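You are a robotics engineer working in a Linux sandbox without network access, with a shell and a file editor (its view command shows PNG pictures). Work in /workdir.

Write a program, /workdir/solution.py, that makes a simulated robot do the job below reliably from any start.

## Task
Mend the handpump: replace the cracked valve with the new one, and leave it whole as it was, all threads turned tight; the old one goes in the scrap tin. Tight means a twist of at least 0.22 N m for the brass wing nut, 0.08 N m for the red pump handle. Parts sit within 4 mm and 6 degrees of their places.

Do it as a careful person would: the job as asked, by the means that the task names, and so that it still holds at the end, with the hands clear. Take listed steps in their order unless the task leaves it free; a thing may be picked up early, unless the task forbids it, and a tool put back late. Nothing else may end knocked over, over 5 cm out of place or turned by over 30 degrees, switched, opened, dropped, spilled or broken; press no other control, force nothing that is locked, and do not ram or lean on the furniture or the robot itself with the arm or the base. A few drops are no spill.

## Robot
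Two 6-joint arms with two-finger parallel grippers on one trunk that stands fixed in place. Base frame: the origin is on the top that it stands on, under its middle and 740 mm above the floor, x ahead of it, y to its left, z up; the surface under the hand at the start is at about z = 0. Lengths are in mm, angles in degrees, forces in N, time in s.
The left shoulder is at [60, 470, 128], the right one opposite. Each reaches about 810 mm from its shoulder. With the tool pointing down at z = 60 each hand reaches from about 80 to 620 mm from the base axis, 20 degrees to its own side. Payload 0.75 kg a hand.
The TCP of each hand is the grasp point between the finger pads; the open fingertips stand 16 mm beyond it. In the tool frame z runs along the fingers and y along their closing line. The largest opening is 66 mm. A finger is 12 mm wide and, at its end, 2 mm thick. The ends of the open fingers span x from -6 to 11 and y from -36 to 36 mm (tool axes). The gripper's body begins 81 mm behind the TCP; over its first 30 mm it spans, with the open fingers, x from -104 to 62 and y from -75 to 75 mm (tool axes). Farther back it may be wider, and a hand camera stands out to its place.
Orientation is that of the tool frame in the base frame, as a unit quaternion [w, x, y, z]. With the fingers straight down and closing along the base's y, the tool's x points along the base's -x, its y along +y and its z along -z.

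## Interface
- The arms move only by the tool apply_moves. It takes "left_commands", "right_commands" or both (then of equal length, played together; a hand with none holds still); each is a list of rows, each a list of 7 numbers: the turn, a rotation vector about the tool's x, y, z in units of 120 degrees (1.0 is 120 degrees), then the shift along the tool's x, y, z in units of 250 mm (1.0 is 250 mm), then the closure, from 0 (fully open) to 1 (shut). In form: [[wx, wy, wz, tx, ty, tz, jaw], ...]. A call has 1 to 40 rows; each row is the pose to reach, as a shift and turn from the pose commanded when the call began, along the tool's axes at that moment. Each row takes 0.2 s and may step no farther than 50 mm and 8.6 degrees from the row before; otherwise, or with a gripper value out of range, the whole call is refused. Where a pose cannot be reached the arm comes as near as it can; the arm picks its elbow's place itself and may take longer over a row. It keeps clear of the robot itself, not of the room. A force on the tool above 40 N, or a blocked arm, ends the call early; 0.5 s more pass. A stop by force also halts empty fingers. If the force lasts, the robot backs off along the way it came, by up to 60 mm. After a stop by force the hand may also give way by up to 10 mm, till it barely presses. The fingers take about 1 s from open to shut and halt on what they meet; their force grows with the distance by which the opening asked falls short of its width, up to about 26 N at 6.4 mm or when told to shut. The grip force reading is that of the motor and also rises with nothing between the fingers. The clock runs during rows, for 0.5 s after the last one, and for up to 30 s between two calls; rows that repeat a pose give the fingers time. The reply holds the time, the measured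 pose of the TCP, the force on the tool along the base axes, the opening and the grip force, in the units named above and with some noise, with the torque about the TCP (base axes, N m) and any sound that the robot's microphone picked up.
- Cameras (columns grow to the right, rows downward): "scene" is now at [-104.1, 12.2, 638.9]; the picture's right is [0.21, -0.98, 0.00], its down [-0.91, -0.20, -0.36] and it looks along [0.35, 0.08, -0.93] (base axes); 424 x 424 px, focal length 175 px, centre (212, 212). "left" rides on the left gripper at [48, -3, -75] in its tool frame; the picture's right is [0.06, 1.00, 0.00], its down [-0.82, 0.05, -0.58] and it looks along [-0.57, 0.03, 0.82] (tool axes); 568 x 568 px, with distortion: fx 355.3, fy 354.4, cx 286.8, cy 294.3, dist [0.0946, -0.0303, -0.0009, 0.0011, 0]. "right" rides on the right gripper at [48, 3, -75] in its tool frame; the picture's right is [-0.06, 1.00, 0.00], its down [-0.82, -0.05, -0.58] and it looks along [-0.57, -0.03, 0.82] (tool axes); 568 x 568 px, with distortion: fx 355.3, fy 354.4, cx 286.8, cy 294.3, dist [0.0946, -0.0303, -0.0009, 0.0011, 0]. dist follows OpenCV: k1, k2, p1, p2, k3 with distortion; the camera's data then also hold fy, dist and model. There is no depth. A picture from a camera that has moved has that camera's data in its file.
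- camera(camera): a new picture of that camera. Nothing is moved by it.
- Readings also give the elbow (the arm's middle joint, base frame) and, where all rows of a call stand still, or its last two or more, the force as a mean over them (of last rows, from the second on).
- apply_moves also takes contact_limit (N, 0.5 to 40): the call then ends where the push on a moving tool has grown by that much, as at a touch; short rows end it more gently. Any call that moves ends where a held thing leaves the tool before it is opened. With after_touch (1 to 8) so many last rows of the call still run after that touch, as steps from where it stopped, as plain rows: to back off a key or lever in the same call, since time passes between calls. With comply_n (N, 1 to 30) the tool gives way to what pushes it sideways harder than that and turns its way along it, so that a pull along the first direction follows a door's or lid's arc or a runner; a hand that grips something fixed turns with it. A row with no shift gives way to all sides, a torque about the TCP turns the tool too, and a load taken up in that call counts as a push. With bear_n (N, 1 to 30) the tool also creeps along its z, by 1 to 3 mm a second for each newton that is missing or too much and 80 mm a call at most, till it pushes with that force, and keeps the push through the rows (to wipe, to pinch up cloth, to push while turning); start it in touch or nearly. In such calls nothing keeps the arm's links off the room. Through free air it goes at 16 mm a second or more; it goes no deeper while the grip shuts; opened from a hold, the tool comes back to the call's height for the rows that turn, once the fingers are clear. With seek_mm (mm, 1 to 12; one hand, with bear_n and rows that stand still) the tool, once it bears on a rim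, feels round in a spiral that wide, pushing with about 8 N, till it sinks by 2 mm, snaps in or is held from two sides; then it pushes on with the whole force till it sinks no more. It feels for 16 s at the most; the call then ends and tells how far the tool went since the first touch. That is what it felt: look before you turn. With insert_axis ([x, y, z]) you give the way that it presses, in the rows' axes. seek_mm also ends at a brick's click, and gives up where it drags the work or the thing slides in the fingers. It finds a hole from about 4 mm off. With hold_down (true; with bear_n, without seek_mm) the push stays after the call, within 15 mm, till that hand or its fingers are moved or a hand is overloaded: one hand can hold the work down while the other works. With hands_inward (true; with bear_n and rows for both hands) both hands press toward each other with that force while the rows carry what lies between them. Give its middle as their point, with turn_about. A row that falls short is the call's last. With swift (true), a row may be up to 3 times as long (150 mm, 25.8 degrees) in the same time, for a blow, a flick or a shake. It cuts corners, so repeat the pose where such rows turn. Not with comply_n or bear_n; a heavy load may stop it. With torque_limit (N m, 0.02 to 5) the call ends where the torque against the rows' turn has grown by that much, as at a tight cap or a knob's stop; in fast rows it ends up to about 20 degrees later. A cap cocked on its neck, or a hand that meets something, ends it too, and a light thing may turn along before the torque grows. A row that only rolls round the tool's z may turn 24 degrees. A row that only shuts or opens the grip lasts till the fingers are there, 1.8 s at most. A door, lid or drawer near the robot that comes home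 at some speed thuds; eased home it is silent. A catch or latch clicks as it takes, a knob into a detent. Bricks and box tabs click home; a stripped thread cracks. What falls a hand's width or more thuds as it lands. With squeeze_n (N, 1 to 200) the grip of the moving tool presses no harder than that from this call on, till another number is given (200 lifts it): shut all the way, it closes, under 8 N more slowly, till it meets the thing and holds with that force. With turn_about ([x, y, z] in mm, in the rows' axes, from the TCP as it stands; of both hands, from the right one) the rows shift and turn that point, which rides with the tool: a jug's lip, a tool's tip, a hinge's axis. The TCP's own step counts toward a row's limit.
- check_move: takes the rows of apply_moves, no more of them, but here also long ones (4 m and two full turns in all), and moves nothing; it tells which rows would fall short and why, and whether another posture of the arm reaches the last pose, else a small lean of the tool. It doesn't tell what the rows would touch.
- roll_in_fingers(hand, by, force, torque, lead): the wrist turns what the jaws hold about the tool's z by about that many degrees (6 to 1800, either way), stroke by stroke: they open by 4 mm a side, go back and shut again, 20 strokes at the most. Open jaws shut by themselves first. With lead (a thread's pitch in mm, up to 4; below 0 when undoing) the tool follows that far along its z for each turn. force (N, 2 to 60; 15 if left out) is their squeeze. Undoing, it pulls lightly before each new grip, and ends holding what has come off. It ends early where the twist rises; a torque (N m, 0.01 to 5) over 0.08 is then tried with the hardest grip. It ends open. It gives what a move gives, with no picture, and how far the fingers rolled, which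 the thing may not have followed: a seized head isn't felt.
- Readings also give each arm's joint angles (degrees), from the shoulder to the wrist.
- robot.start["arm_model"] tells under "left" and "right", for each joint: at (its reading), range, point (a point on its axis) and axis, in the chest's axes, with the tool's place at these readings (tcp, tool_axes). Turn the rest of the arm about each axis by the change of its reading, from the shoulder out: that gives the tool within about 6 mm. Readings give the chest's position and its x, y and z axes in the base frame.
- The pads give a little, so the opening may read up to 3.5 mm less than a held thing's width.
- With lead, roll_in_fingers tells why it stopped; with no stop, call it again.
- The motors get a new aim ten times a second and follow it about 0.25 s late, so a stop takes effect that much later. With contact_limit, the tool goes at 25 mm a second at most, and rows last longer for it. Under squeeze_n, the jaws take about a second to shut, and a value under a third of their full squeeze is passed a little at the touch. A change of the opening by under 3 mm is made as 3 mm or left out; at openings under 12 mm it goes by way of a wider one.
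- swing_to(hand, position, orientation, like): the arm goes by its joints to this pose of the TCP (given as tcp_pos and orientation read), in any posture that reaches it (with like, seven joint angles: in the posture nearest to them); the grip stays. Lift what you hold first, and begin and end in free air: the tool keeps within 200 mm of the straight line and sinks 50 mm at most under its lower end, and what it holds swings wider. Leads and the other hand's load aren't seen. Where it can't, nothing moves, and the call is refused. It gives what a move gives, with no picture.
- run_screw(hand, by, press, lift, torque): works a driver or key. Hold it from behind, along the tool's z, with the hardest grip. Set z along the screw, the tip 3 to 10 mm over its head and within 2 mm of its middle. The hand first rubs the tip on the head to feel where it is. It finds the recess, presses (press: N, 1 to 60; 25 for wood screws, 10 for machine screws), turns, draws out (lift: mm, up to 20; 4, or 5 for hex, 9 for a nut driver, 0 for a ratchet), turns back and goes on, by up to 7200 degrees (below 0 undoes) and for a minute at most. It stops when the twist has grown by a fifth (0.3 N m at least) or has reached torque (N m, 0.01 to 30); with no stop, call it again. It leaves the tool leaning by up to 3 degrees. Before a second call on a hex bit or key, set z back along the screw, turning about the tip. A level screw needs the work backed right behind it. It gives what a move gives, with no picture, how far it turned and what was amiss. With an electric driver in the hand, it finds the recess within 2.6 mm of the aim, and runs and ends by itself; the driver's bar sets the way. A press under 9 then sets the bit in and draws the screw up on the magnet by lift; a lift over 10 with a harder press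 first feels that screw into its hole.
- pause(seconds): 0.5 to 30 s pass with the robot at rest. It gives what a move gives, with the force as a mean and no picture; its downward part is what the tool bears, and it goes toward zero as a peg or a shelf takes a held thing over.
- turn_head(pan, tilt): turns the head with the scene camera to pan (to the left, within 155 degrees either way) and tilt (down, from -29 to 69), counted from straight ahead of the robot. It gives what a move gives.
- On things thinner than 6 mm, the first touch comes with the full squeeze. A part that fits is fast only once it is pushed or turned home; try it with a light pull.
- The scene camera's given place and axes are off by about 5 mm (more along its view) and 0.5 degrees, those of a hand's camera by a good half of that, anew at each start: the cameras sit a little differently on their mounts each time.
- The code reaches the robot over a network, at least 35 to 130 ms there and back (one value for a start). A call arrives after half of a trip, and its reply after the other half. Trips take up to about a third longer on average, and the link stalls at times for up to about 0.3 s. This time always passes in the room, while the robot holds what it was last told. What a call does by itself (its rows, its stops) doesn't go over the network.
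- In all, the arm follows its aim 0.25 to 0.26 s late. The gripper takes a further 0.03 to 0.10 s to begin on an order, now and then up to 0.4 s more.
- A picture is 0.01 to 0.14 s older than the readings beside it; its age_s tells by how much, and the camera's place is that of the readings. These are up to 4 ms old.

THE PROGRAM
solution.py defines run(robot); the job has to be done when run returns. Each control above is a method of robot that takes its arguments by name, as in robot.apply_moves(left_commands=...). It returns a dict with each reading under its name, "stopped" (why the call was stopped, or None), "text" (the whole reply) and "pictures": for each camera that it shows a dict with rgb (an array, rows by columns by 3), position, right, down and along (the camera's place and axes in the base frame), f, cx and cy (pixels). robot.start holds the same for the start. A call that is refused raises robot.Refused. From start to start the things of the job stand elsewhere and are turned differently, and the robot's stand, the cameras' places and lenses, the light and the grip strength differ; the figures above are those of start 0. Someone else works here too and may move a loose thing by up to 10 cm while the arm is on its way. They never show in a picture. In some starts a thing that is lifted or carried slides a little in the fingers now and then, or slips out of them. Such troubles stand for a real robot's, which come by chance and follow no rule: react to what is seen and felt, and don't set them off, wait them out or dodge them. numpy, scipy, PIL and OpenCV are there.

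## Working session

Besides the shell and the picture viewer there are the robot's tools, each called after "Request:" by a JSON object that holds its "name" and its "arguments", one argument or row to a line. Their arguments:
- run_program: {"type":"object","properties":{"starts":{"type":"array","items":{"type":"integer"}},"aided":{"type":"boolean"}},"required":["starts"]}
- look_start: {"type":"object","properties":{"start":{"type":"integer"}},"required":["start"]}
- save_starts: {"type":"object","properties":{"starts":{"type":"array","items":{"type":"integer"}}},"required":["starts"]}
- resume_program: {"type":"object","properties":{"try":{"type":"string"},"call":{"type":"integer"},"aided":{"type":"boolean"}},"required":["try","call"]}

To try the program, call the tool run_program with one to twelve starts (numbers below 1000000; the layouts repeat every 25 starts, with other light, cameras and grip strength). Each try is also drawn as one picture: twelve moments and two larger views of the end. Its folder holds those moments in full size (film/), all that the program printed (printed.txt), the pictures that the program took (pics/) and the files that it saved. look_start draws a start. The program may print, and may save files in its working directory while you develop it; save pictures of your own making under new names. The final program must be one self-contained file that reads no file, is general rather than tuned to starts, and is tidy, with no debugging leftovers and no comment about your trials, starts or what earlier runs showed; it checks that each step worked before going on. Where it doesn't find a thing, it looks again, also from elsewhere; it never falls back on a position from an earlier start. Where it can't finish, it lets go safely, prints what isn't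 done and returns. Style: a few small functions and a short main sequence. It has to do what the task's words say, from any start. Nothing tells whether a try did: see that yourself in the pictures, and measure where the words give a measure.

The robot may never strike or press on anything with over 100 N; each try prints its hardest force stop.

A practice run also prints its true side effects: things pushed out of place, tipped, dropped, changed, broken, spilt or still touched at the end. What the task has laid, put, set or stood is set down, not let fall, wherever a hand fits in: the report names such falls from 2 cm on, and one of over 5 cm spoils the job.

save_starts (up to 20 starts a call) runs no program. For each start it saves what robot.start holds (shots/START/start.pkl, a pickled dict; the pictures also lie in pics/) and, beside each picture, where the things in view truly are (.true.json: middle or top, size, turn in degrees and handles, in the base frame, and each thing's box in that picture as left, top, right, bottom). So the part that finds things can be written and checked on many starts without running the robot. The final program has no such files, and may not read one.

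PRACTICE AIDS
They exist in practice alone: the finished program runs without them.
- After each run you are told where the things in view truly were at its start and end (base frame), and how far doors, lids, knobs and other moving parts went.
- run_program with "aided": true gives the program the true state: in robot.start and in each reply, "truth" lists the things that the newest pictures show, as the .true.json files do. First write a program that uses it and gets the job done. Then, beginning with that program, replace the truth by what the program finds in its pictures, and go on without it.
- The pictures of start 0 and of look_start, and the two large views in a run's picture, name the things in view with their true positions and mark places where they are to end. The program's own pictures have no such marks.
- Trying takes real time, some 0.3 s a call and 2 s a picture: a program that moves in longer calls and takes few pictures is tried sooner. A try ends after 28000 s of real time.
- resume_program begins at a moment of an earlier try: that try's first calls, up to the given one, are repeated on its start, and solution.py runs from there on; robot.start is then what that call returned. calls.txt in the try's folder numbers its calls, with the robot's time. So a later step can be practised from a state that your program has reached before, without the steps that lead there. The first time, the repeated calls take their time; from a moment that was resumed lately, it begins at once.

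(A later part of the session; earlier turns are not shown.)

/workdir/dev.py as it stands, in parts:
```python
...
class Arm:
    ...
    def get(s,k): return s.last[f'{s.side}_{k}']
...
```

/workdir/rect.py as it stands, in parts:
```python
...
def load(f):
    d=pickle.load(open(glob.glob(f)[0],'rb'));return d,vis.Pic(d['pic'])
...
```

View /workdir/v/s.png

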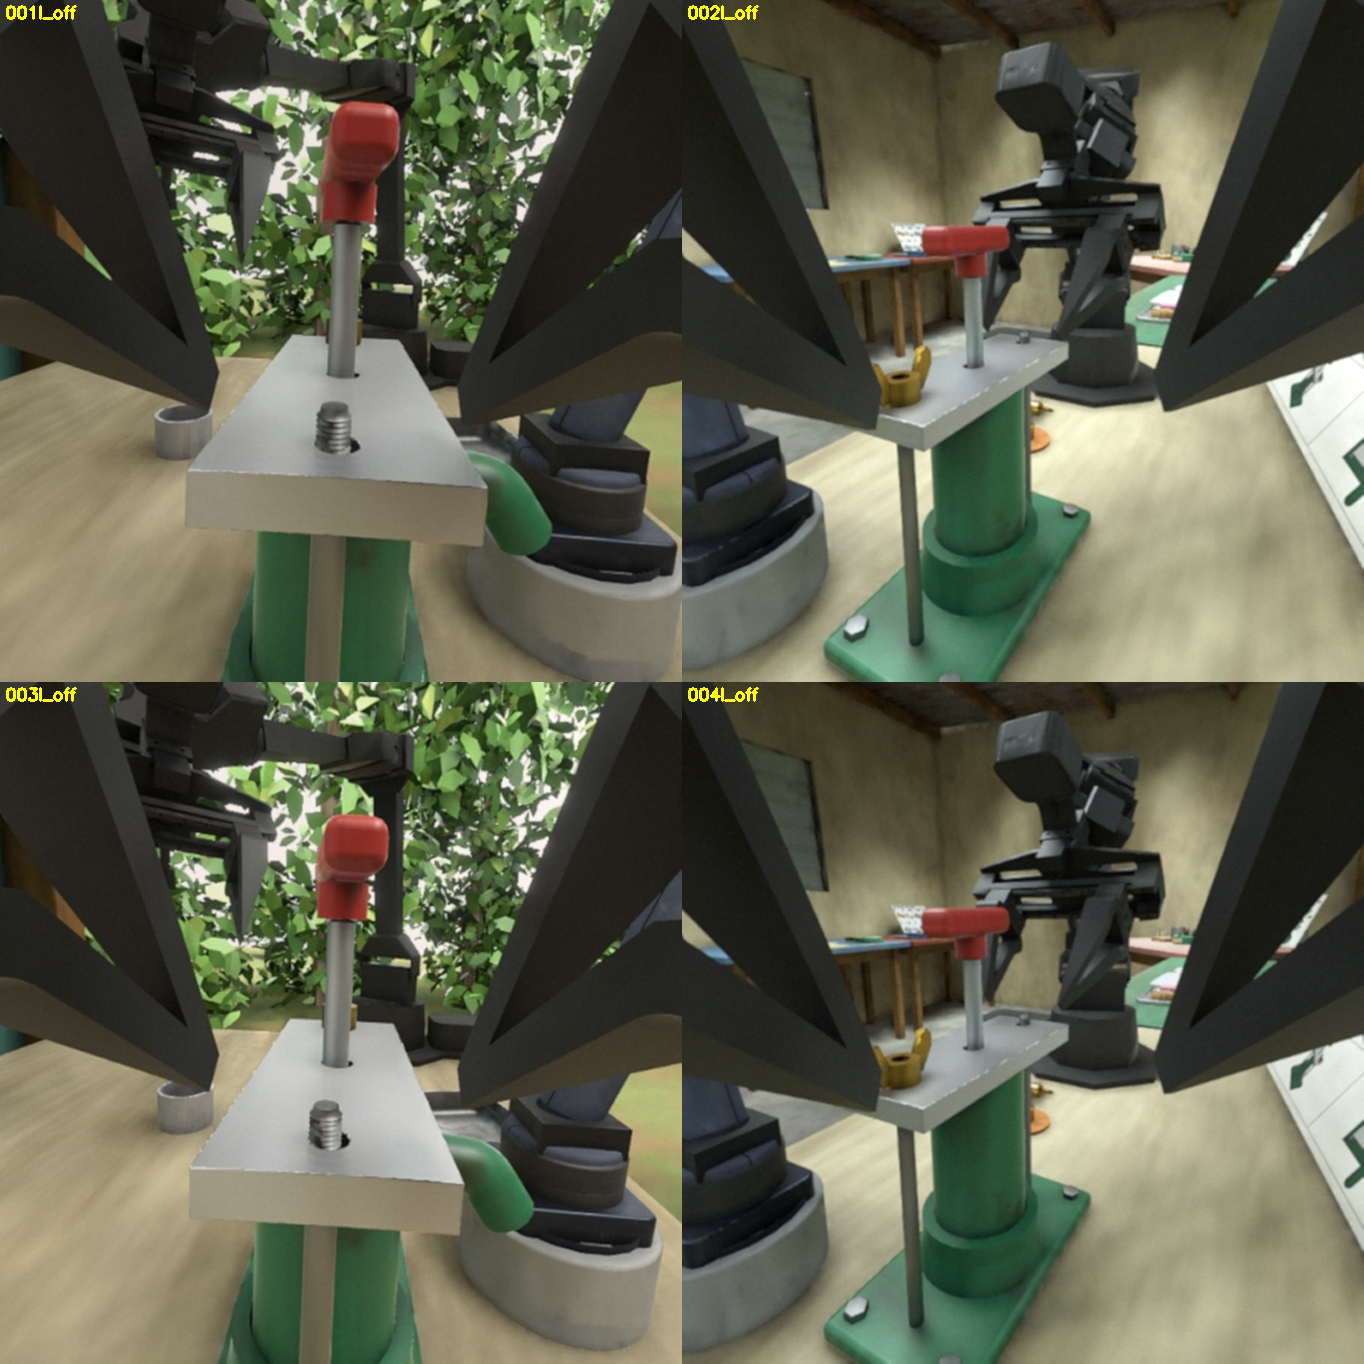

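```bash
cd /workdir && ls -la && cat core.py
```

```text
total 96
drwxr-xr-x  8 agent agent 4096 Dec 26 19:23 .
drwxr-xr-x 22 root  root  4096 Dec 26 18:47 ..
drwxr-xr-x  2 agent agent 4096 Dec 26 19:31 __pycache__
-rw-r--r--  1 agent agent 2246 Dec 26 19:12 bundle.py
-rw-r--r--  1 agent agent 1998 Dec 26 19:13 calib0.py
-rw-r--r--  1 agent agent 6430 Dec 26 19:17 core.py
-rw-r--r--  1 agent agent 2379 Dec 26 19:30 d0.py
-rw-r--r--  1 agent agent 3489 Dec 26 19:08 dev.py
-rw-r--r--  1 agent agent  663 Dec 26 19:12 geo.py
-rw-r--r--  1 agent agent 1407 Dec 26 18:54 kin.py
drwxr-xr-x  2 agent agent 4096 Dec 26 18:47 pics
-rw-r--r--  1 agent agent 1815 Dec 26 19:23 rect.py
drwxr-xr-x 16 agent agent 4096 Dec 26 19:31 runs
-rw-r--r--  1 agent agent  801 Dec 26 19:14 sag.py
-rw-r--r--  1 agent agent 1190 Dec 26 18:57 sheet.py
drwxr-xr-x 30 agent agent 4096 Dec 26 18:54 shots
-rw-r--r--  1 agent agent 1253 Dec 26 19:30 solution.py
drwxr-xr-x  3 agent agent 4096 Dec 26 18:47 start0
-rw-r--r--  1 agent agent  810 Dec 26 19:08 tour.py
drwxr-xr-x  2 agent agent 4096 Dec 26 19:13 v
-rw-r--r--  1 agent agent 5740 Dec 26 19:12 vis.py
import cv2
import numpy as np

X, Y, Z = np.eye(3)


# ---------------------------------------------------------------- geometry

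def rot(v):
    """Rotation matrix of a rotation vector in degrees."""
    return cv2.Rodrigues(np.radians(np.asarray(v, float)))[0]


def rotvec(R):
    angle = np.array([R[2, 1] - R[1, 2], R[0, 2] - R[2, 0], R[1, 0] - R[0, 1]]) / 2
    if np.trace(R) > 2.9999:
        return np.degrees(angle)
    return np.degrees(cv2.Rodrigues(np.ascontiguousarray(R))[0].ravel())


def pose(R=np.eye(3), p=(0, 0, 0)):
    T = np.eye(4)
    T[:3, :3], T[:3, 3] = R, p
    return T


def inv(T):
    return pose(T[:3, :3].T, -T[:3, :3].T @ T[:3, 3])


def apply(T, points):
    return np.asarray(points, float) @ T[:3, :3].T + T[:3, 3]


def nudge(x):
    return pose(rot(x[:3]), x[3:])


def gap(A, B):
    """The nudge that takes pose A to pose B, in A's axes."""
    D = inv(A) @ B
    return np.r_[rotvec(D[:3, :3]), D[:3, 3]]


def shift(T, d):
    return pose(p=d) @ T


def turn(T, angle, centre):
    """T turned about the vertical through centre."""
    R = rot(Z * angle)
    return pose(R, centre - R @ centre) @ T


def tool(p, side, lean, roll=0):
    """Tool pose at p whose wrist lies toward the azimuth side, lean degrees off the vertical."""
    return pose(rot(Z * side) @ rot(Y * lean) @ np.diag([1., -1, -1]) @ rot(Z * roll), p)


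def between(A, B, mm, deg):
    g = gap(A, B)
    n = int(max(1, np.ceil(np.linalg.norm(g[3:]) / mm), np.ceil(np.linalg.norm(g[:3]) / deg)))
    return [A @ nudge(g * i / n) for i in range(1, n + 1)]


# ---------------------------------------------------------------- the arm

class Arm:
    JOINTS = [0, 1, 3, 4, 5, 6]

    def __init__(self, robot, side):
        self.robot, self.side, self.reply = robot, side, robot.start
        model = robot.start["arm_model"][side]
        chest = np.array(robot.start["chest position"])
        self.at, self.limits, self.point, self.axis = (
            np.array(model[k], float)[self.JOINTS] for k in ("at", "range", "point", "axis"))
        self.point += chest
        self.axis /= np.linalg.norm(self.axis, axis=1)[:, None]
        self.limits[0] = -60, 76
        u, _, v = np.linalg.svd(np.transpose(model["tool_axes"]))
        self.rest = pose(u @ v, model["tcp"] + chest)
        self.error = np.zeros(18)
        self.command = self.read()
        self.lag = np.zeros(6)
        self.jaw = 0.

    def get(self, name):
        return self.reply[f"{self.side}_{name}"]

    def read(self):
        w, *v = self.get("orientation")
        angle = 2 * np.degrees(np.arctan2(np.linalg.norm(v), w))
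        return pose(rot(np.array(v) / np.linalg.norm(v) * angle), self.get("tcp_pos"))

    def joints(self):
        return self.solve(self.read(), np.array(self.get("joint angles"))[self.JOINTS])

    def links(self, q):
        T, out = np.eye(4), []
        for point, axis, angle in zip(self.point, self.axis, q - self.at):
            R = rot(axis * angle)
            T = T @ pose(R, point - R @ point)
            out.append(T)
        return out

    def forward(self, q):
        return self.links(q)[-1] @ self.rest

    def axes(self, q):
        L = self.links(q)
        return (np.array([T[:3, :3] @ a for T, a in zip(L, self.axis)]),
                np.array([apply(T, p) for T, p in zip(L, self.point)]), L[-1] @ self.rest)

    def solve(self, goal, q):
        for _ in range(40):
            axes, points, T = self.axes(q)
            miss = np.r_[3 * rotvec(goal[:3, :3] @ T[:3, :3].T), goal[:3, 3] - T[:3, 3]]
            if np.abs(miss).max() < 0.01:
                break
            J = np.c_[3 * axes, np.radians(np.cross(axes, T[:3, 3] - points))].T
            step = np.linalg.solve(J.T @ J + 1e-3 * np.eye(6), J.T @ miss)
            q = q + step / max(1, np.abs(step).max() / 20)
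        return q

    def weight(self, q):
        """Rough torque of the arm's own weight on each joint, N m."""
        axes, points, T = self.axes(q)
        masses = ((.8, points[1:3].mean(0), 1), (.7, points[3], 2), (.3, points[4], 4),
                  (.8, apply(T, [-10, 0, -110]), 5))
        return sum((np.cross(c - points, -9.81e-3 * m * Z) * axes).sum(1) * (np.arange(6) <= j)
                   for m, c, j in masses)

    def bend(self, q, error=None):
        error = self.error if error is None else error
        return error[:6] + error[6:12] * self.weight(q)

    def here(self):
        q = self.joints()
        return self.forward(q + self.bend(q))

    def aim(self, goal, q):
        """Joint readings at which the tool truly stands at goal."""
        true = self.solve(goal, q)
        return true - self.bend(true - self.bend(true))

    def send(self, poses, **options):
        """Command these poses, one a row; tells why the call ended early, if it did."""
        for i in range(0, len(poses), 40):
            part = poses[i:i + 40]
            rows = [[*map(float, gap(self.command, T) / np.repeat([120, 250], 3)), self.jaw] for T in part]
            self.reply = self.robot.apply_moves(**{self.side + "_commands": rows}, **options)
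            self.command = part[-1]
            why = self.reply["stopped"] or next((f"{k}: {v}" for k, v in self.reply.items() if "out of reach" in k), None)
            if why:
                print('STOP', why)
                self.command = self.forward(self.joints() + self.lag)
                return why

    def follow(self, path, mm=25, deg=6, rest=1, **options):
        q, poses = self.joints(), [self.command]
        for T in path:
            q = self.aim(T, q)
            poses += between(poses[-1], self.forward(q + self.lag), mm, deg)
        return self.send(poses[1:] + poses[-1:] * rest, **options)

    def move(self, goal, mm=25, deg=6, **options):
        return self.follow(between(self.here(), goal, mm * .9, deg * .9), mm, deg, **options)

    def settle(self, goal, within=0.8, tries=8):
        for i in range(tries):
            miss = gap(goal, self.here())
            if np.linalg.norm(miss[3:]) < within and np.linalg.norm(miss[:3]) < within + .2:
                break
            q = self.joints()
            self.lag = np.clip(self.lag + self.aim(goal, q) - q, -3, 3)
            self.follow([goal])
        return i

    def grip(self, width, **options):
        self.jaw = float(np.clip(1 - width / 66, 0, 1))
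        self.send([self.command], **options)
        return self.get("grip_width")
```

```bash
cd /workdir && cat d0.py && cat vis.py && cat geo.py && cat solution.py
```

```text
from core import *
import pickle
np.set_printoptions(precision=2,suppress=True,linewidth=170)
CAL={'left':[0.06,0.15,0.39,0.61,0.02,-2.35, 0,-0.01,-0.21,-0.03,0.5,0.03, 0.01,-0.02,0.12,-0.4,0.36,-2.47],
     'right':[0.31,0.88,-1.26,-2.48,2.04,1.92, 0,-0.05,0.25,0.46,-0.02,0, -0.05,0.3,0.38,-3.81,3.29,-3.88]}
N=[0]
def snap(A,tag,cam=None):
    r=A.robot.camera(camera=cam or A.side)
    d=dict(pic=r['pictures'][cam or A.side],last={k:v for k,v in A.reply.items() if k!='pictures'},truth=r.get('truth'),side=A.side,here=A.here(),error=A.error.copy())
    pickle.dump(d,open(f'{N[0]:03d}{A.side[0]}_{tag}.pkl','wb'));N[0]+=1
    return d
def state(A,tag=''):
    T=A.here();z=-T[:3,2]
    print(tag,'t',A.reply['t'],'p',T[:3,3],'side %.1f lean %.1f'%(np.degrees(np.arctan2(z[1],z[0])),np.degrees(np.arccos(z[2]))),'q',np.round(A.joints()).astype(int),'F',A.get('force'),'M',A.get('torque'),'w',A.get('grip_width'),A.get('gripper_force'),*[f'{k}: {v}' for k,v in A.reply.items() if 'sound' in k or 'heard' in k])
def truth(d,*names):
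    for t in d['truth'] or []:
        if any(n in t['name'] for n in names): print('    ',t['name'],t.get('centre'),t['yaw'],t.get('tilt'),t.get('foot_top_z'),{k:v for k,v in t.items() if k not in('name','centre','yaw','tilt','size','box','foot_top_z')})
def arms(robot,fresh=True):
    out=[]
    for s in('left','right'):
        A=Arm(robot,s);A.error=np.array(CAL[s]);out.append(A)
    return out
def view(eye,target,side):
    from dev import look
    return look(np.array(eye,float),target,side=side)
def tr(A,*names): truth(A.reply,*names)
def at(point,side,lean,c): return tool(point,side,lean)@pose(p=-np.array(c,float))
def nutpose(base,psi,kind,lean=45):
    return at(base+Z*(9 if kind=='hub' else 15.5),psi,lean,(3.5,0,11) if kind=='hub' else (3,0,8))
def nut_truth(A,y):
    c=[t for t in A.reply['truth'] if 'nut' in t['name']]
    return min(c,key=lambda t:abs(t['centre'][1]-y)) if c else None
def resume(robot,s=0):
    if 'arm_model' not in robot.start: robot.start['arm_model']=pickle.load(open(f'/workdir/shots/{s}/start.pkl','rb'))['arm_model']
    return arms(robot)
def nt(A,y):
    t=nut_truth(A,y);return (t['centre'],t['yaw'],t['tilt'],t['foot_top_z']) if t else None
def arc(base,a,b,kind,dz=0,up=0):
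    n=int(np.ceil(abs(b-a)/6));return [shift(nutpose(base,a+(b-a)*i/n,kind),Z*(up+dz*i/n)) for i in range(1,n+1)]
import numpy as np, cv2
from scipy.spatial.transform import Rotation as Rot
from scipy.ndimage import map_coordinates
from kin import pose
def rot(v): return Rot.from_rotvec(np.radians(v)).as_matrix()
def rv(R): return np.degrees(Rot.from_matrix(R).as_rotvec())
def inv(T): return pose(T[:3,:3].T,-T[:3,:3].T@T[:3,3])
def ap(T,P): return np.asarray(P,float)@T[:3,:3].T+T[:3,3]
def exp6(x): return pose(rot(x[:3]),x[3:])
def log6(T): return np.r_[rv(T[:3,:3]),T[:3,3]]
class Pic:
    def __init__(s,p):
        s.p=p; s.rgb=p['rgb']; s.img=cv2.GaussianBlur(p['rgb'].astype(np.float32),(0,0),0.7)
        s.T=pose(Rot.from_matrix(np.c_[p['right'],p['down'],p['along']]).as_matrix(),p['position'])
        s.f=np.array([p['f'],p.get('fy',p['f'])]); s.c=np.array([p['cx'],p['cy']]); s.d=np.array(p.get('dist',np.zeros(5)),float)
        g=s.img.max(2); s.block=np.zeros(g.shape,bool)
    def px(s,Pc):
        z=np.maximum(Pc[...,2],1); x=Pc[...,0]/z; y=Pc[...,1]/z; k1,k2,p1,p2,k3=s.d
        r=np.minimum(x*x+y*y,1.8); g=1+r*(k1+r*(k2+r*k3))
        return np.stack([x*g+2*p1*x*y+p2*(r+2*x*x),y*g+p1*(r+2*y*y)+2*p2*x*y],-1)*s.f+s.c
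    def ray(s,uv):
        K=np.array([[s.f[0],0,s.c[0]],[0,s.f[1],s.c[1]],[0,0,1]])
        xy=cv2.undistortPoints(np.asarray(uv,float).reshape(-1,1,2),K,s.d).reshape(-1,2)
        return np.c_[xy,np.ones(len(xy))]
# primitives: ('box',lo,hi) ('cyl',x,y,r0,r1,z0,z1)
def edges(pr,eye,step=4.,counts=None):
    P=[];Tn=[]
    def seg(a,b,n):
        a=np.array(a,float);b=np.array(b,float)
        t=((np.arange(n)+.5)/n)[:,None]; P.append(a+t*(b-a)); Tn.append(np.tile((b-a)/np.linalg.norm(b-a),(n,1)))
    if pr[0]=='box':
        B=np.array(pr[1:3],float)
        for k in range(3):
            i,j=(k+1)%3,(k+2)%3
            for u in (0,1):
                for v in (0,1):
                    a=B[0].copy();a[i]=B[u,i];a[j]=B[v,j];b=a.copy();b[k]=B[1,k]
                    seg(a,b,pr[3][k])
    else:
        _,x,y,r0,r1,z0,z1,nz,nr=pr
        d=eye[:2]-[x,y]; k=(r1-r0)/(z1-z0); a=np.arctan2(d[1],d[0]); h=np.arccos(np.clip((r0+k*(eye[2]-z0))/np.linalg.norm(d),-1,1))
        for s in (-1,1):
            c,sn=np.cos(a+s*h),np.sin(a+s*h)
            if nz: seg([x+r0*c,y+r0*sn,z0],[x+r1*c,y+r1*sn,z1],nz)
        t=np.arange(nr)*2*np.pi/max(nr,1)
        for r,z in ((r0,z0),(r1,z1)):
            P.append(np.c_[x+r*np.cos(t),y+r*np.sin(t),np.full(nr,z)]);Tn.append(np.c_[-np.sin(t),np.cos(t),0*t])
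    return np.vstack(P),np.vstack(Tn)
def hidden(pr,eye,P,e=0.4):
    D=P-eye
    with np.errstate(all='ignore'):
        if pr[0]=='box':
            a=(np.array(pr[1])+e-eye)/D;b=(np.array(pr[2])-e-eye)/D
            t0=np.minimum(a,b).max(1);t1=np.maximum(a,b).min(1)
        else:
            _,x,y,r0,r1,z0,z1=pr[:7]; r=min(r0,r1)-e
            o=eye[:2]-[x,y];A=(D[:,:2]**2).sum(1);B=D[:,:2]@o;S=np.sqrt(B*B-A*(o@o-r*r))
            a=(z0+e-eye[2])/D[:,2];b=(z1-e-eye[2])/D[:,2]
            t0=np.maximum((-B-S)/A,np.minimum(a,b));t1=np.minimum((-B+S)/A,np.maximum(a,b))
    return (t0<t1)&(t0<1)&(t1>0)
def samples(model,eye):
    E=[edges(p,eye) for p in model]
    return np.vstack([e[0] for e in E]),np.vstack([e[1] for e in E]),np.concatenate([np.full(len(e[0]),i) for i,e in enumerate(E)])
def visible(model,eye,P):
    return ~np.any([hidden(p,eye,P) for p in model],0)
def search(pic,uv,n,R,thr=5.):
    s=np.arange(-R-1,R+1.01,0.5); X=uv[:,None]+n[:,None]*s[None,:,None]
    t=np.c_[-n[:,1],n[:,0]][:,None]
    prof=sum(cv2.remap(pic.img,(X+k*t).astype(np.float32),None,cv2.INTER_LINEAR) for k in (-1.5,0,1.5))/3
    g=np.linalg.norm(prof[:,2:]-prof[:,:-2],axis=2); s=s[1:-1]
    peak=np.zeros_like(g);peak[:,1:-1]=g[:,1:-1]*((g[:,1:-1]>=g[:,2:])&(g[:,1:-1]>g[:,:-2]))
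    k=np.argmax(np.sqrt(peak)*np.exp(-.5*(s/R)**2*1.5),1).clip(1,len(s)-2);i=np.arange(len(k))
    a,b,c=g[i,k-1],g[i,k],g[i,k+1]
    off=s[k]+.25*(a-c)/np.minimum(a-2*b+c,-1e-6)
    xi=X.round().astype(int);h,w=pic.block.shape
    ok=(peak[i,k]>thr)&((xi>1)&(xi<w-2)).all((1,2))&~pic.block[xi[...,1].clip(0,h-1),xi[...,0].clip(0,w-1)].any(1)
    return off,ok
def measure(pic,T,model,R):
    eye=T[:3,3];P,Tn,ids=samples(model,eye);vis=visible(model,eye,P)
    uv=pic.px(ap(inv(T),P));t=pic.px(ap(inv(T),P+Tn*.5))-uv;t/=np.linalg.norm(t,axis=1)[:,None]+1e-9
    n=np.c_[-t[:,1],t[:,0]];off,ok=search(pic,uv,n,R)
    return P,uv,n,off,ok&vis,vis,ids
def fit(pic,T,model,Rs=(12,12,8,8,5,5,3,3,2,2),prior=(3,10.)):
    T0=T
    for R in Rs:
        P,uv,n,off,ok,vis,_=measure(pic,T,model,R)
        P,uv,n,off=P[ok],uv[ok],n[ok],off[ok]
        J=np.stack([((pic.px(ap(inv(T@exp6(e*1e-3)),P))-uv)*n).sum(1)/1e-3 for e in np.eye(6)],1)
        W=np.diag(np.repeat(1/np.array(prior)**2,3));x=np.zeros(6);x0=log6(inv(T0)@T)
        for it in range(6):
            w=1/(1+((off-J@x)/(R/4))**2)**2
            x=np.linalg.solve(J.T@(J*w[:,None])+W,J.T@(w*off)-W@x0)
        T=T@exp6(x)
    res=off-J@x
    return T,(np.abs(res)<1).sum()/max(1,len(res)),len(res),np.median(np.abs(res))
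def draw(pic,T,model,k=1.5,flip=True):
    im=cv2.resize(pic.rgb[:,:,::-1],None,fx=k,fy=k,interpolation=cv2.INTER_CUBIC)
    eye=T[:3,3];P,Tn,ids=samples(model,eye);vis=visible(model,eye,P)
    for u in pic.px(ap(inv(T),P[vis])):
        cv2.circle(im,tuple((((u+.5)*k-.5)*16).astype(int)),14,(255,0,255),-1,cv2.LINE_AA,4)
    return np.ascontiguousarray(im[::-1,::-1]) if flip else im
def block_fingers(pic):
    g=pic.img.max(2); dark=(g<62).astype(np.uint8)
    dark=cv2.morphologyEx(dark,cv2.MORPH_OPEN,np.ones((7,7)))
    n,lab=cv2.connectedComponents(dark)
    ids=[lab[v,u] for u,v in ((20,400),(20,290),(60,520),(547,400),(547,280),(520,520)) if lab[v,u]]
    pic.block=cv2.dilate(np.isin(lab,ids).astype(np.uint8),np.ones((7,7)))>0
from vis import *
G0=dict(bx=50,by=90,bz=10,cr0=36,cr1=35,cz=42,br=27,sr=4,rr=5,hr=9,hz=12,kr=9,kz=213,bolx=38,boly=78,px=29,py=75)
def model(g):
    g=type('G',(),g)
    M=[('box',[-g.bx,-g.by,0],[g.bx,g.by,g.bz],(14,26,1)),
       ('cyl',0,0,g.cr0,g.cr1,g.bz,g.cz,6,40),
       ('cyl',0,0,g.br,g.br,g.cz,135,20,0),
       ('box',[-g.px,-g.py,135],[g.px,g.py,147],(12,30,2)),
       ('cyl',0,0,g.rr,g.rr,147,201,12,0),
       ('cyl',0,0,g.kr,g.kr,201,g.kz,3,12),
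       ('box',[-9,-36,g.kz],[9,36,228],(2,14,2))]
    for y in (-60,60): M+=[('cyl',0,y,g.sr,g.sr,g.bz,135,24,0),('cyl',0,y,g.hr,g.hr,147,147+g.hz,3,14)]
    return M
PUMP=pose(np.eye(3),[130,80,0])
import sys,time
sys.path.insert(0,'/workdir')
from d0 import *
def run(robot):
    print(list(robot.start))
    L,R=resume(robot);t0=time.time()
    base=np.array([130,140,149.]);psi=0
    L.grip(58);snap(L,'a','right');L.grip(58)
    for k in range(26):
        t=nut_truth(L,140);base[2]=t['foot_top_z'][0]
        p0=(t['yaw']+15)%90-15; kind='hub' if round((t['yaw']-p0)/90)%2==0 else 'tip'
        G=nutpose(base,p0,kind)
        if abs(psi-p0)>.1: L.follow(arc(base,psi,p0,kind,up=7),deg=7)
        L.move(G);n=L.settle(G,1.2,4)
        w=L.grip(0);psi=min(p0+90,90)
        if p0>30: psi=90
        z0=L.here()[2,3]
        L.follow(arc(base,p0,psi,kind,.3),deg=7)
        z1=L.here()[2,3];f1=L.get('force')
        L.follow([shift(nutpose(base,psi,kind),Z*6)],mm=3)
        z2=L.here()[2,3]
        print(k,kind,round(p0),n,w,L.get('grip_width'),np.array([z0,z1,z2]),f1,L.get('force'),nt(L,140),[v for k,v in L.reply.items() if 'sound' in k])
        if nut_truth(L,140)['foot_top_z'][0]>base[2]+2.5: break
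        L.follow([nutpose(base,psi,kind)]);L.grip(58)
    print(time.time()-t0)
    snap(L,'off');snap(L,'off','right')
    L.follow([shift(nutpose(base,psi,kind),Z*20)],mm=5);snap(L,'off');snap(L,'off','right');state(L);print(nt(L,140))
```

```bash
cd /workdir && ls runs runs/015* && head -c 1500 runs/015*/calls.txt && cat sag.py && cat dev.py && python3 -c "
import json,glob
for s in range(25):
    fs=sorted(glob.glob(f'shots/{s}/**/*scene*.true.json',recursive=True))
    d=json.load(open(fs[0]))
    L=d if isinstance(d,list) else d.get('things',d)
    print(s,[(t['name'][:9],t['yaw']) for t in L if 'nut' in t['name'] or 'handle' in t['name']])
"
```

```text
runs:
002_start1
004_start0
005_start0
006_start0
007_start0
008_start0
009_start0
009_start2
010_start0
011_start0
012_start0
013_start0
014_start0
015_start0

runs/015_start0:
000l_a.pkl
001l_off.pkl
002l_off.pkl
003l_off.pkl
004l_off.pkl
calls.txt
film
film.png
pics
printed.txt
solution.py
1 4.2 s apply_moves
2 8.7 s apply_moves
3 12.1 s apply_moves
4 12.2 s camera
5 13.3 s apply_moves
6 17.9 s apply_moves
7 18.0 s camera
8 19.5 s apply_moves
9 20.6 s apply_moves
10 21.6 s apply_moves
11 21.7 s camera
12 21.9 s camera
13 23.1 s apply_moves
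14 23.2 s camera
15 24.5 s apply_moves
16 25.8 s apply_moves
17 27.0 s apply_moves
18 28.4 s apply_moves
19 30.1 s apply_moves
20 32.3 s apply_moves
21 34.6 s apply_moves
22 34.8 s camera
23 34.9 s camera
24 36.4 s apply_moves
25 40.4 s apply_moves
26 41.5 s apply_moves
27 42.5 s apply_moves
28 43.6 s apply_moves
29 44.6 s apply_moves
30 44.7 s camera
31 44.9 s camera
32 46.5 s apply_moves
33 46.7 s camera
34 51.4 s apply_moves
35 51.5 s camera
36 51.6 s camera
37 53.5 s apply_moves
38 57.7 s apply_moves
39 58.8 s apply_moves
40 59.8 s apply_moves
41 60.9 s apply_moves
42 62.0 s apply_moves
43 63.0 s apply_moves
44 64.1 s apply_moves
45 65.1 s apply_moves
46 66.9 s apply_moves
47 71.6 s apply_moves
48 73.5 s apply_moves
49 77.5 s apply_moves
50 78.6 s apply_moves
51 79.8 s apply_moves
52 80.8 s apply_moves
53 81.8 s apply_moves
54 82.9 s apply_moves
55 83.9 s apply_moves
56 84.9 s apply_moves
57 86.0 s apply_moves
58 87.0 s apply_moves
59 88.5 s apply_moves
60 93.1 s apply_moves
61 94.8 s apply_moves
62 98.8 s apply_moves
63 99.9 s apply_moves
64 100.9 s apply_moves
65 102.0 s apply_moves
66 103.0 s apply_moves
67 104.4 s apply_moves
68 109.1 s apply_moves
69 111.0 s apply_moves
70 115.0 s apply_moves
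71 116.0 s apply_moves
7from dev import *
import glob
st=pickle.load(open('shots/0/start.pkl','rb'))
def ap(T,P): return np.asarray(P,float)@T[:3,:3].T+T[:3,3]
for f in sorted(glob.glob('runs/010_start0/*.pkl')):
    d=pickle.load(open(f,'rb'));s=d['side'];K=Kin(st,s)
    def grav(q):
        T,Ts=K.fk(q,True); tau=np.zeros(6)
        C=[ap(Ts[1],(K.point[1]+K.point[2])/2),ap(Ts[2],K.point[3]),ap(Ts[4],K.point[4]),ap(T,[-10,0,-110])];m=[.8,.7,.3,.8];ln=[1,2,4,5]
        for j in range(6):
            a=Ts[j][:3,:3]@K.axis[j];o=ap(Ts[j],K.point[j])
            tau[j]=sum(a@np.cross(c-o,[0,0,-9.81e-3*mm]) for c,mm,l in zip(C,m,ln) if l>=j)
        return tau
    q=np.array(d['last'][s+'_joint angles'])[[0,1,3,4,5,6]]
    qc,_=K.ik(d['cmd'],q);print(f[-9:-6],qc-q,grav(q),d['last'][s+'_force'],d['last'][s+'_torque'])
import numpy as np, pickle, os
from scipy.spatial.transform import Rotation as Rot, Slerp
from kin import *
np.set_printoptions(precision=2,suppress=True,linewidth=160)
def rv(R): return np.degrees(Rot.from_matrix(R).as_rotvec())
def rot(v): return Rot.from_rotvec(np.radians(v)).as_matrix()
def inv(T): return pose(T[:3,:3].T,-T[:3,:3].T@T[:3,3])
class Arm:
    def __init__(s,robot,side):
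        s.robot=robot;s.side=side;s.last=robot.start;s.jaw=0.
        s.cmd=s.read(); s.n=0
    def get(s,k): return s.last[f'{s.side}_{k}']
    def read(s):
        w,x,y,z=s.get('orientation')
        return pose(Rot.from_quat([x,y,z,w]).as_matrix(),s.get('tcp_pos'))
    def q(s): return np.array(s.get('joint angles'))[[0,1,3,4,5,6]]
    def rows(s,T,mm=30,deg=6,extra=0):
        D=inv(s.cmd)@T; w=rv(D[:3,:3]); t=D[:3,3]
        n=int(max(1,np.ceil(np.linalg.norm(t)/mm),np.ceil(np.linalg.norm(w)/deg)))
        return [[*(w*i/n/120),*(t*i/n/250),s.jaw] for i in [*range(1,n+1)]+[n]*extra]
    def send(s,rows,**kw):
        s.last=s.robot.apply_moves(**{s.side+'_commands':[[float(x) for x in r] for r in rows]},**kw)
        r=np.array(rows[-1])
        s.cmd=s.cmd@pose(rot(r[:3]*120),r[3:6]*250)
        if s.last['stopped']:
            print('STOP',s.last['stopped']); s.cmd=s.read()
        return s.last
    def go(s,T,mm=30,deg=6,extra=1,**kw):
        while True:
            rows=s.rows(T,mm,deg,extra)
            s.send(rows[:40],**kw)
            if len(rows)<=40 or s.last['stopped']: return s.last
    def grip(s,width,**kw):
        s.jaw=float(np.clip(1-width/66,0,1))
        return s.send([[0,0,0,0,0,0,s.jaw]],**kw)
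    def state(s,tag=''):
        T=s.read()
        print(tag,'t',s.last['t'],'p',T[:3,3],'cmd-p',s.cmd[:3,3]-T[:3,3],'cmd-r',rv(s.cmd[:3,:3]@T[:3,:3].T),'q',s.q(),'F',s.get('force'),'M',s.get('torque'),'w',s.get('grip_width'),s.get('gripper_force'))
    def snap(s,tag,cam=None):
        cam=cam or s.side
        r=s.robot.camera(camera=cam)
        d=dict(pic=r['pictures'][cam],last={k:v for k,v in s.last.items() if k not in('pictures',)},truth=r.get('truth'),cmd=s.cmd.copy(),side=s.side)
        pickle.dump(d,open(f'{s.side[0]}{s.n:02d}_{tag}.pkl','wb')); s.n+=1
        return d
def look(eye,target,up=None,side='left'):
    """tool pose whose hand camera sits at eye and looks at target, camera on top"""
    z=np.array(target,float)-eye; z/=np.linalg.norm(z)
    x=np.cross([0,0,1.] if up is None else up,z); x/=np.linalg.norm(x)
    C=pose(np.c_[x,np.cross(z,x),z],eye)
    sg=1 if side=='left' else -1
    M=pose(Rot.from_matrix(np.c_[[.06*sg,1,0],[-.82,.05*sg,-.58],[-.57,.03*sg,.82]]).as_matrix(),[48,-3*sg,-75])
    return C@inv(M)
def swing(A,T):
    q=Rot.from_matrix(T[:3,:3]).as_quat()[[3,0,1,2]]
    A.last=A.robot.swing_to(hand=A.side,position=T[:3,3].tolist(),orientation=q.tolist()); A.cmd=T.copy()
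def grippts():
    P=[]
    for z,x0,x1,y in ((16,-6,11,36),(0,-8,13,38),(-30,-12,18,45),(-60,-16,22,55),(-81,-30,62,75),(-111,-104,62,75),(-150,-104,40,50),(-200,-40,40,40)):
        for x in np.linspace(x0,x1,5):
            for yy in ((-y,-33,33,y) if z>-80 else np.linspace(-y,y,7)): P.append([x,yy,z])
    return np.array(P)
def clearance(T):
    P=grippts()@T[:3,:3].T+T[:3,3]
    def box(lo,hi): return np.linalg.norm(np.maximum(0,np.maximum(np.array(lo)-P,P-hi)),axis=1).min()
    return min(box([100,0,0],[160,160,172]),box([120,42,0],[140,118,230]),box([50,70,80],[130,90,125]),P[:,2].min(),box([-100,-50,0],[50,50,700]))
0 [('brass win', -90.0), ('brass win', -90.0), ('red pump ', -90.0)]
1 [('brass win', -90.0), ('brass win', -90.0), ('red pump ', -90.0)]
2 [('red pump ', -90.0)]
3 [('brass win', -90.0), ('brass win', -90.0), ('red pump ', -90.0)]
4 [('brass win', -90.0), ('brass win', -90.0), ('red pump ', -90.0)]
5 [('brass win', -90.0), ('brass win', -90.0), ('red pump ', -90.0)]
6 [('brass win', -90.0), ('red pump ', -90.0)]
7 [('brass win', -90.0), ('brass win', -90.0), ('red pump ', -90.0)]
8 [('red pump ', -90.0)]
9 [('brass win', -90.0), ('red pump ', -90.0)]
10 [('brass win', -90.0), ('red pump ', -90.0)]
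11 [('brass win', -90.0), ('brass win', -90.0), ('red pump ', -90.0)]
12 [('brass win', -90.0), ('brass win', -90.0), ('red pump ', -90.0)]
13 [('brass win', -90.0), ('brass win', -90.0), ('red pump ', -90.0)]
14 [('red pump ', -90.0)]
15 [('brass win', -90.0), ('brass win', -90.0), ('red pump ', -90.0)]
16 [('red pump ', -90.0)]
17 [('brass win', -90.0), ('brass win', -90.0), ('red pump ', -90.0)]
18 [('brass win', -90.0), ('brass win', -90.0), ('red pump ', -90.0)]
19 [('brass win', -90.0), ('brass win', -90.0), ('red pump ', -90.0)]
20 [('red pump ', -90.0)]
21 []
22 [('brass win', -90.0), ('brass win', -90.0), ('red pump ', -90.0)]
23 []
24 [('brass win', -90.0), ('brass win', -90.0), ('red pump ', -90.0)]
```

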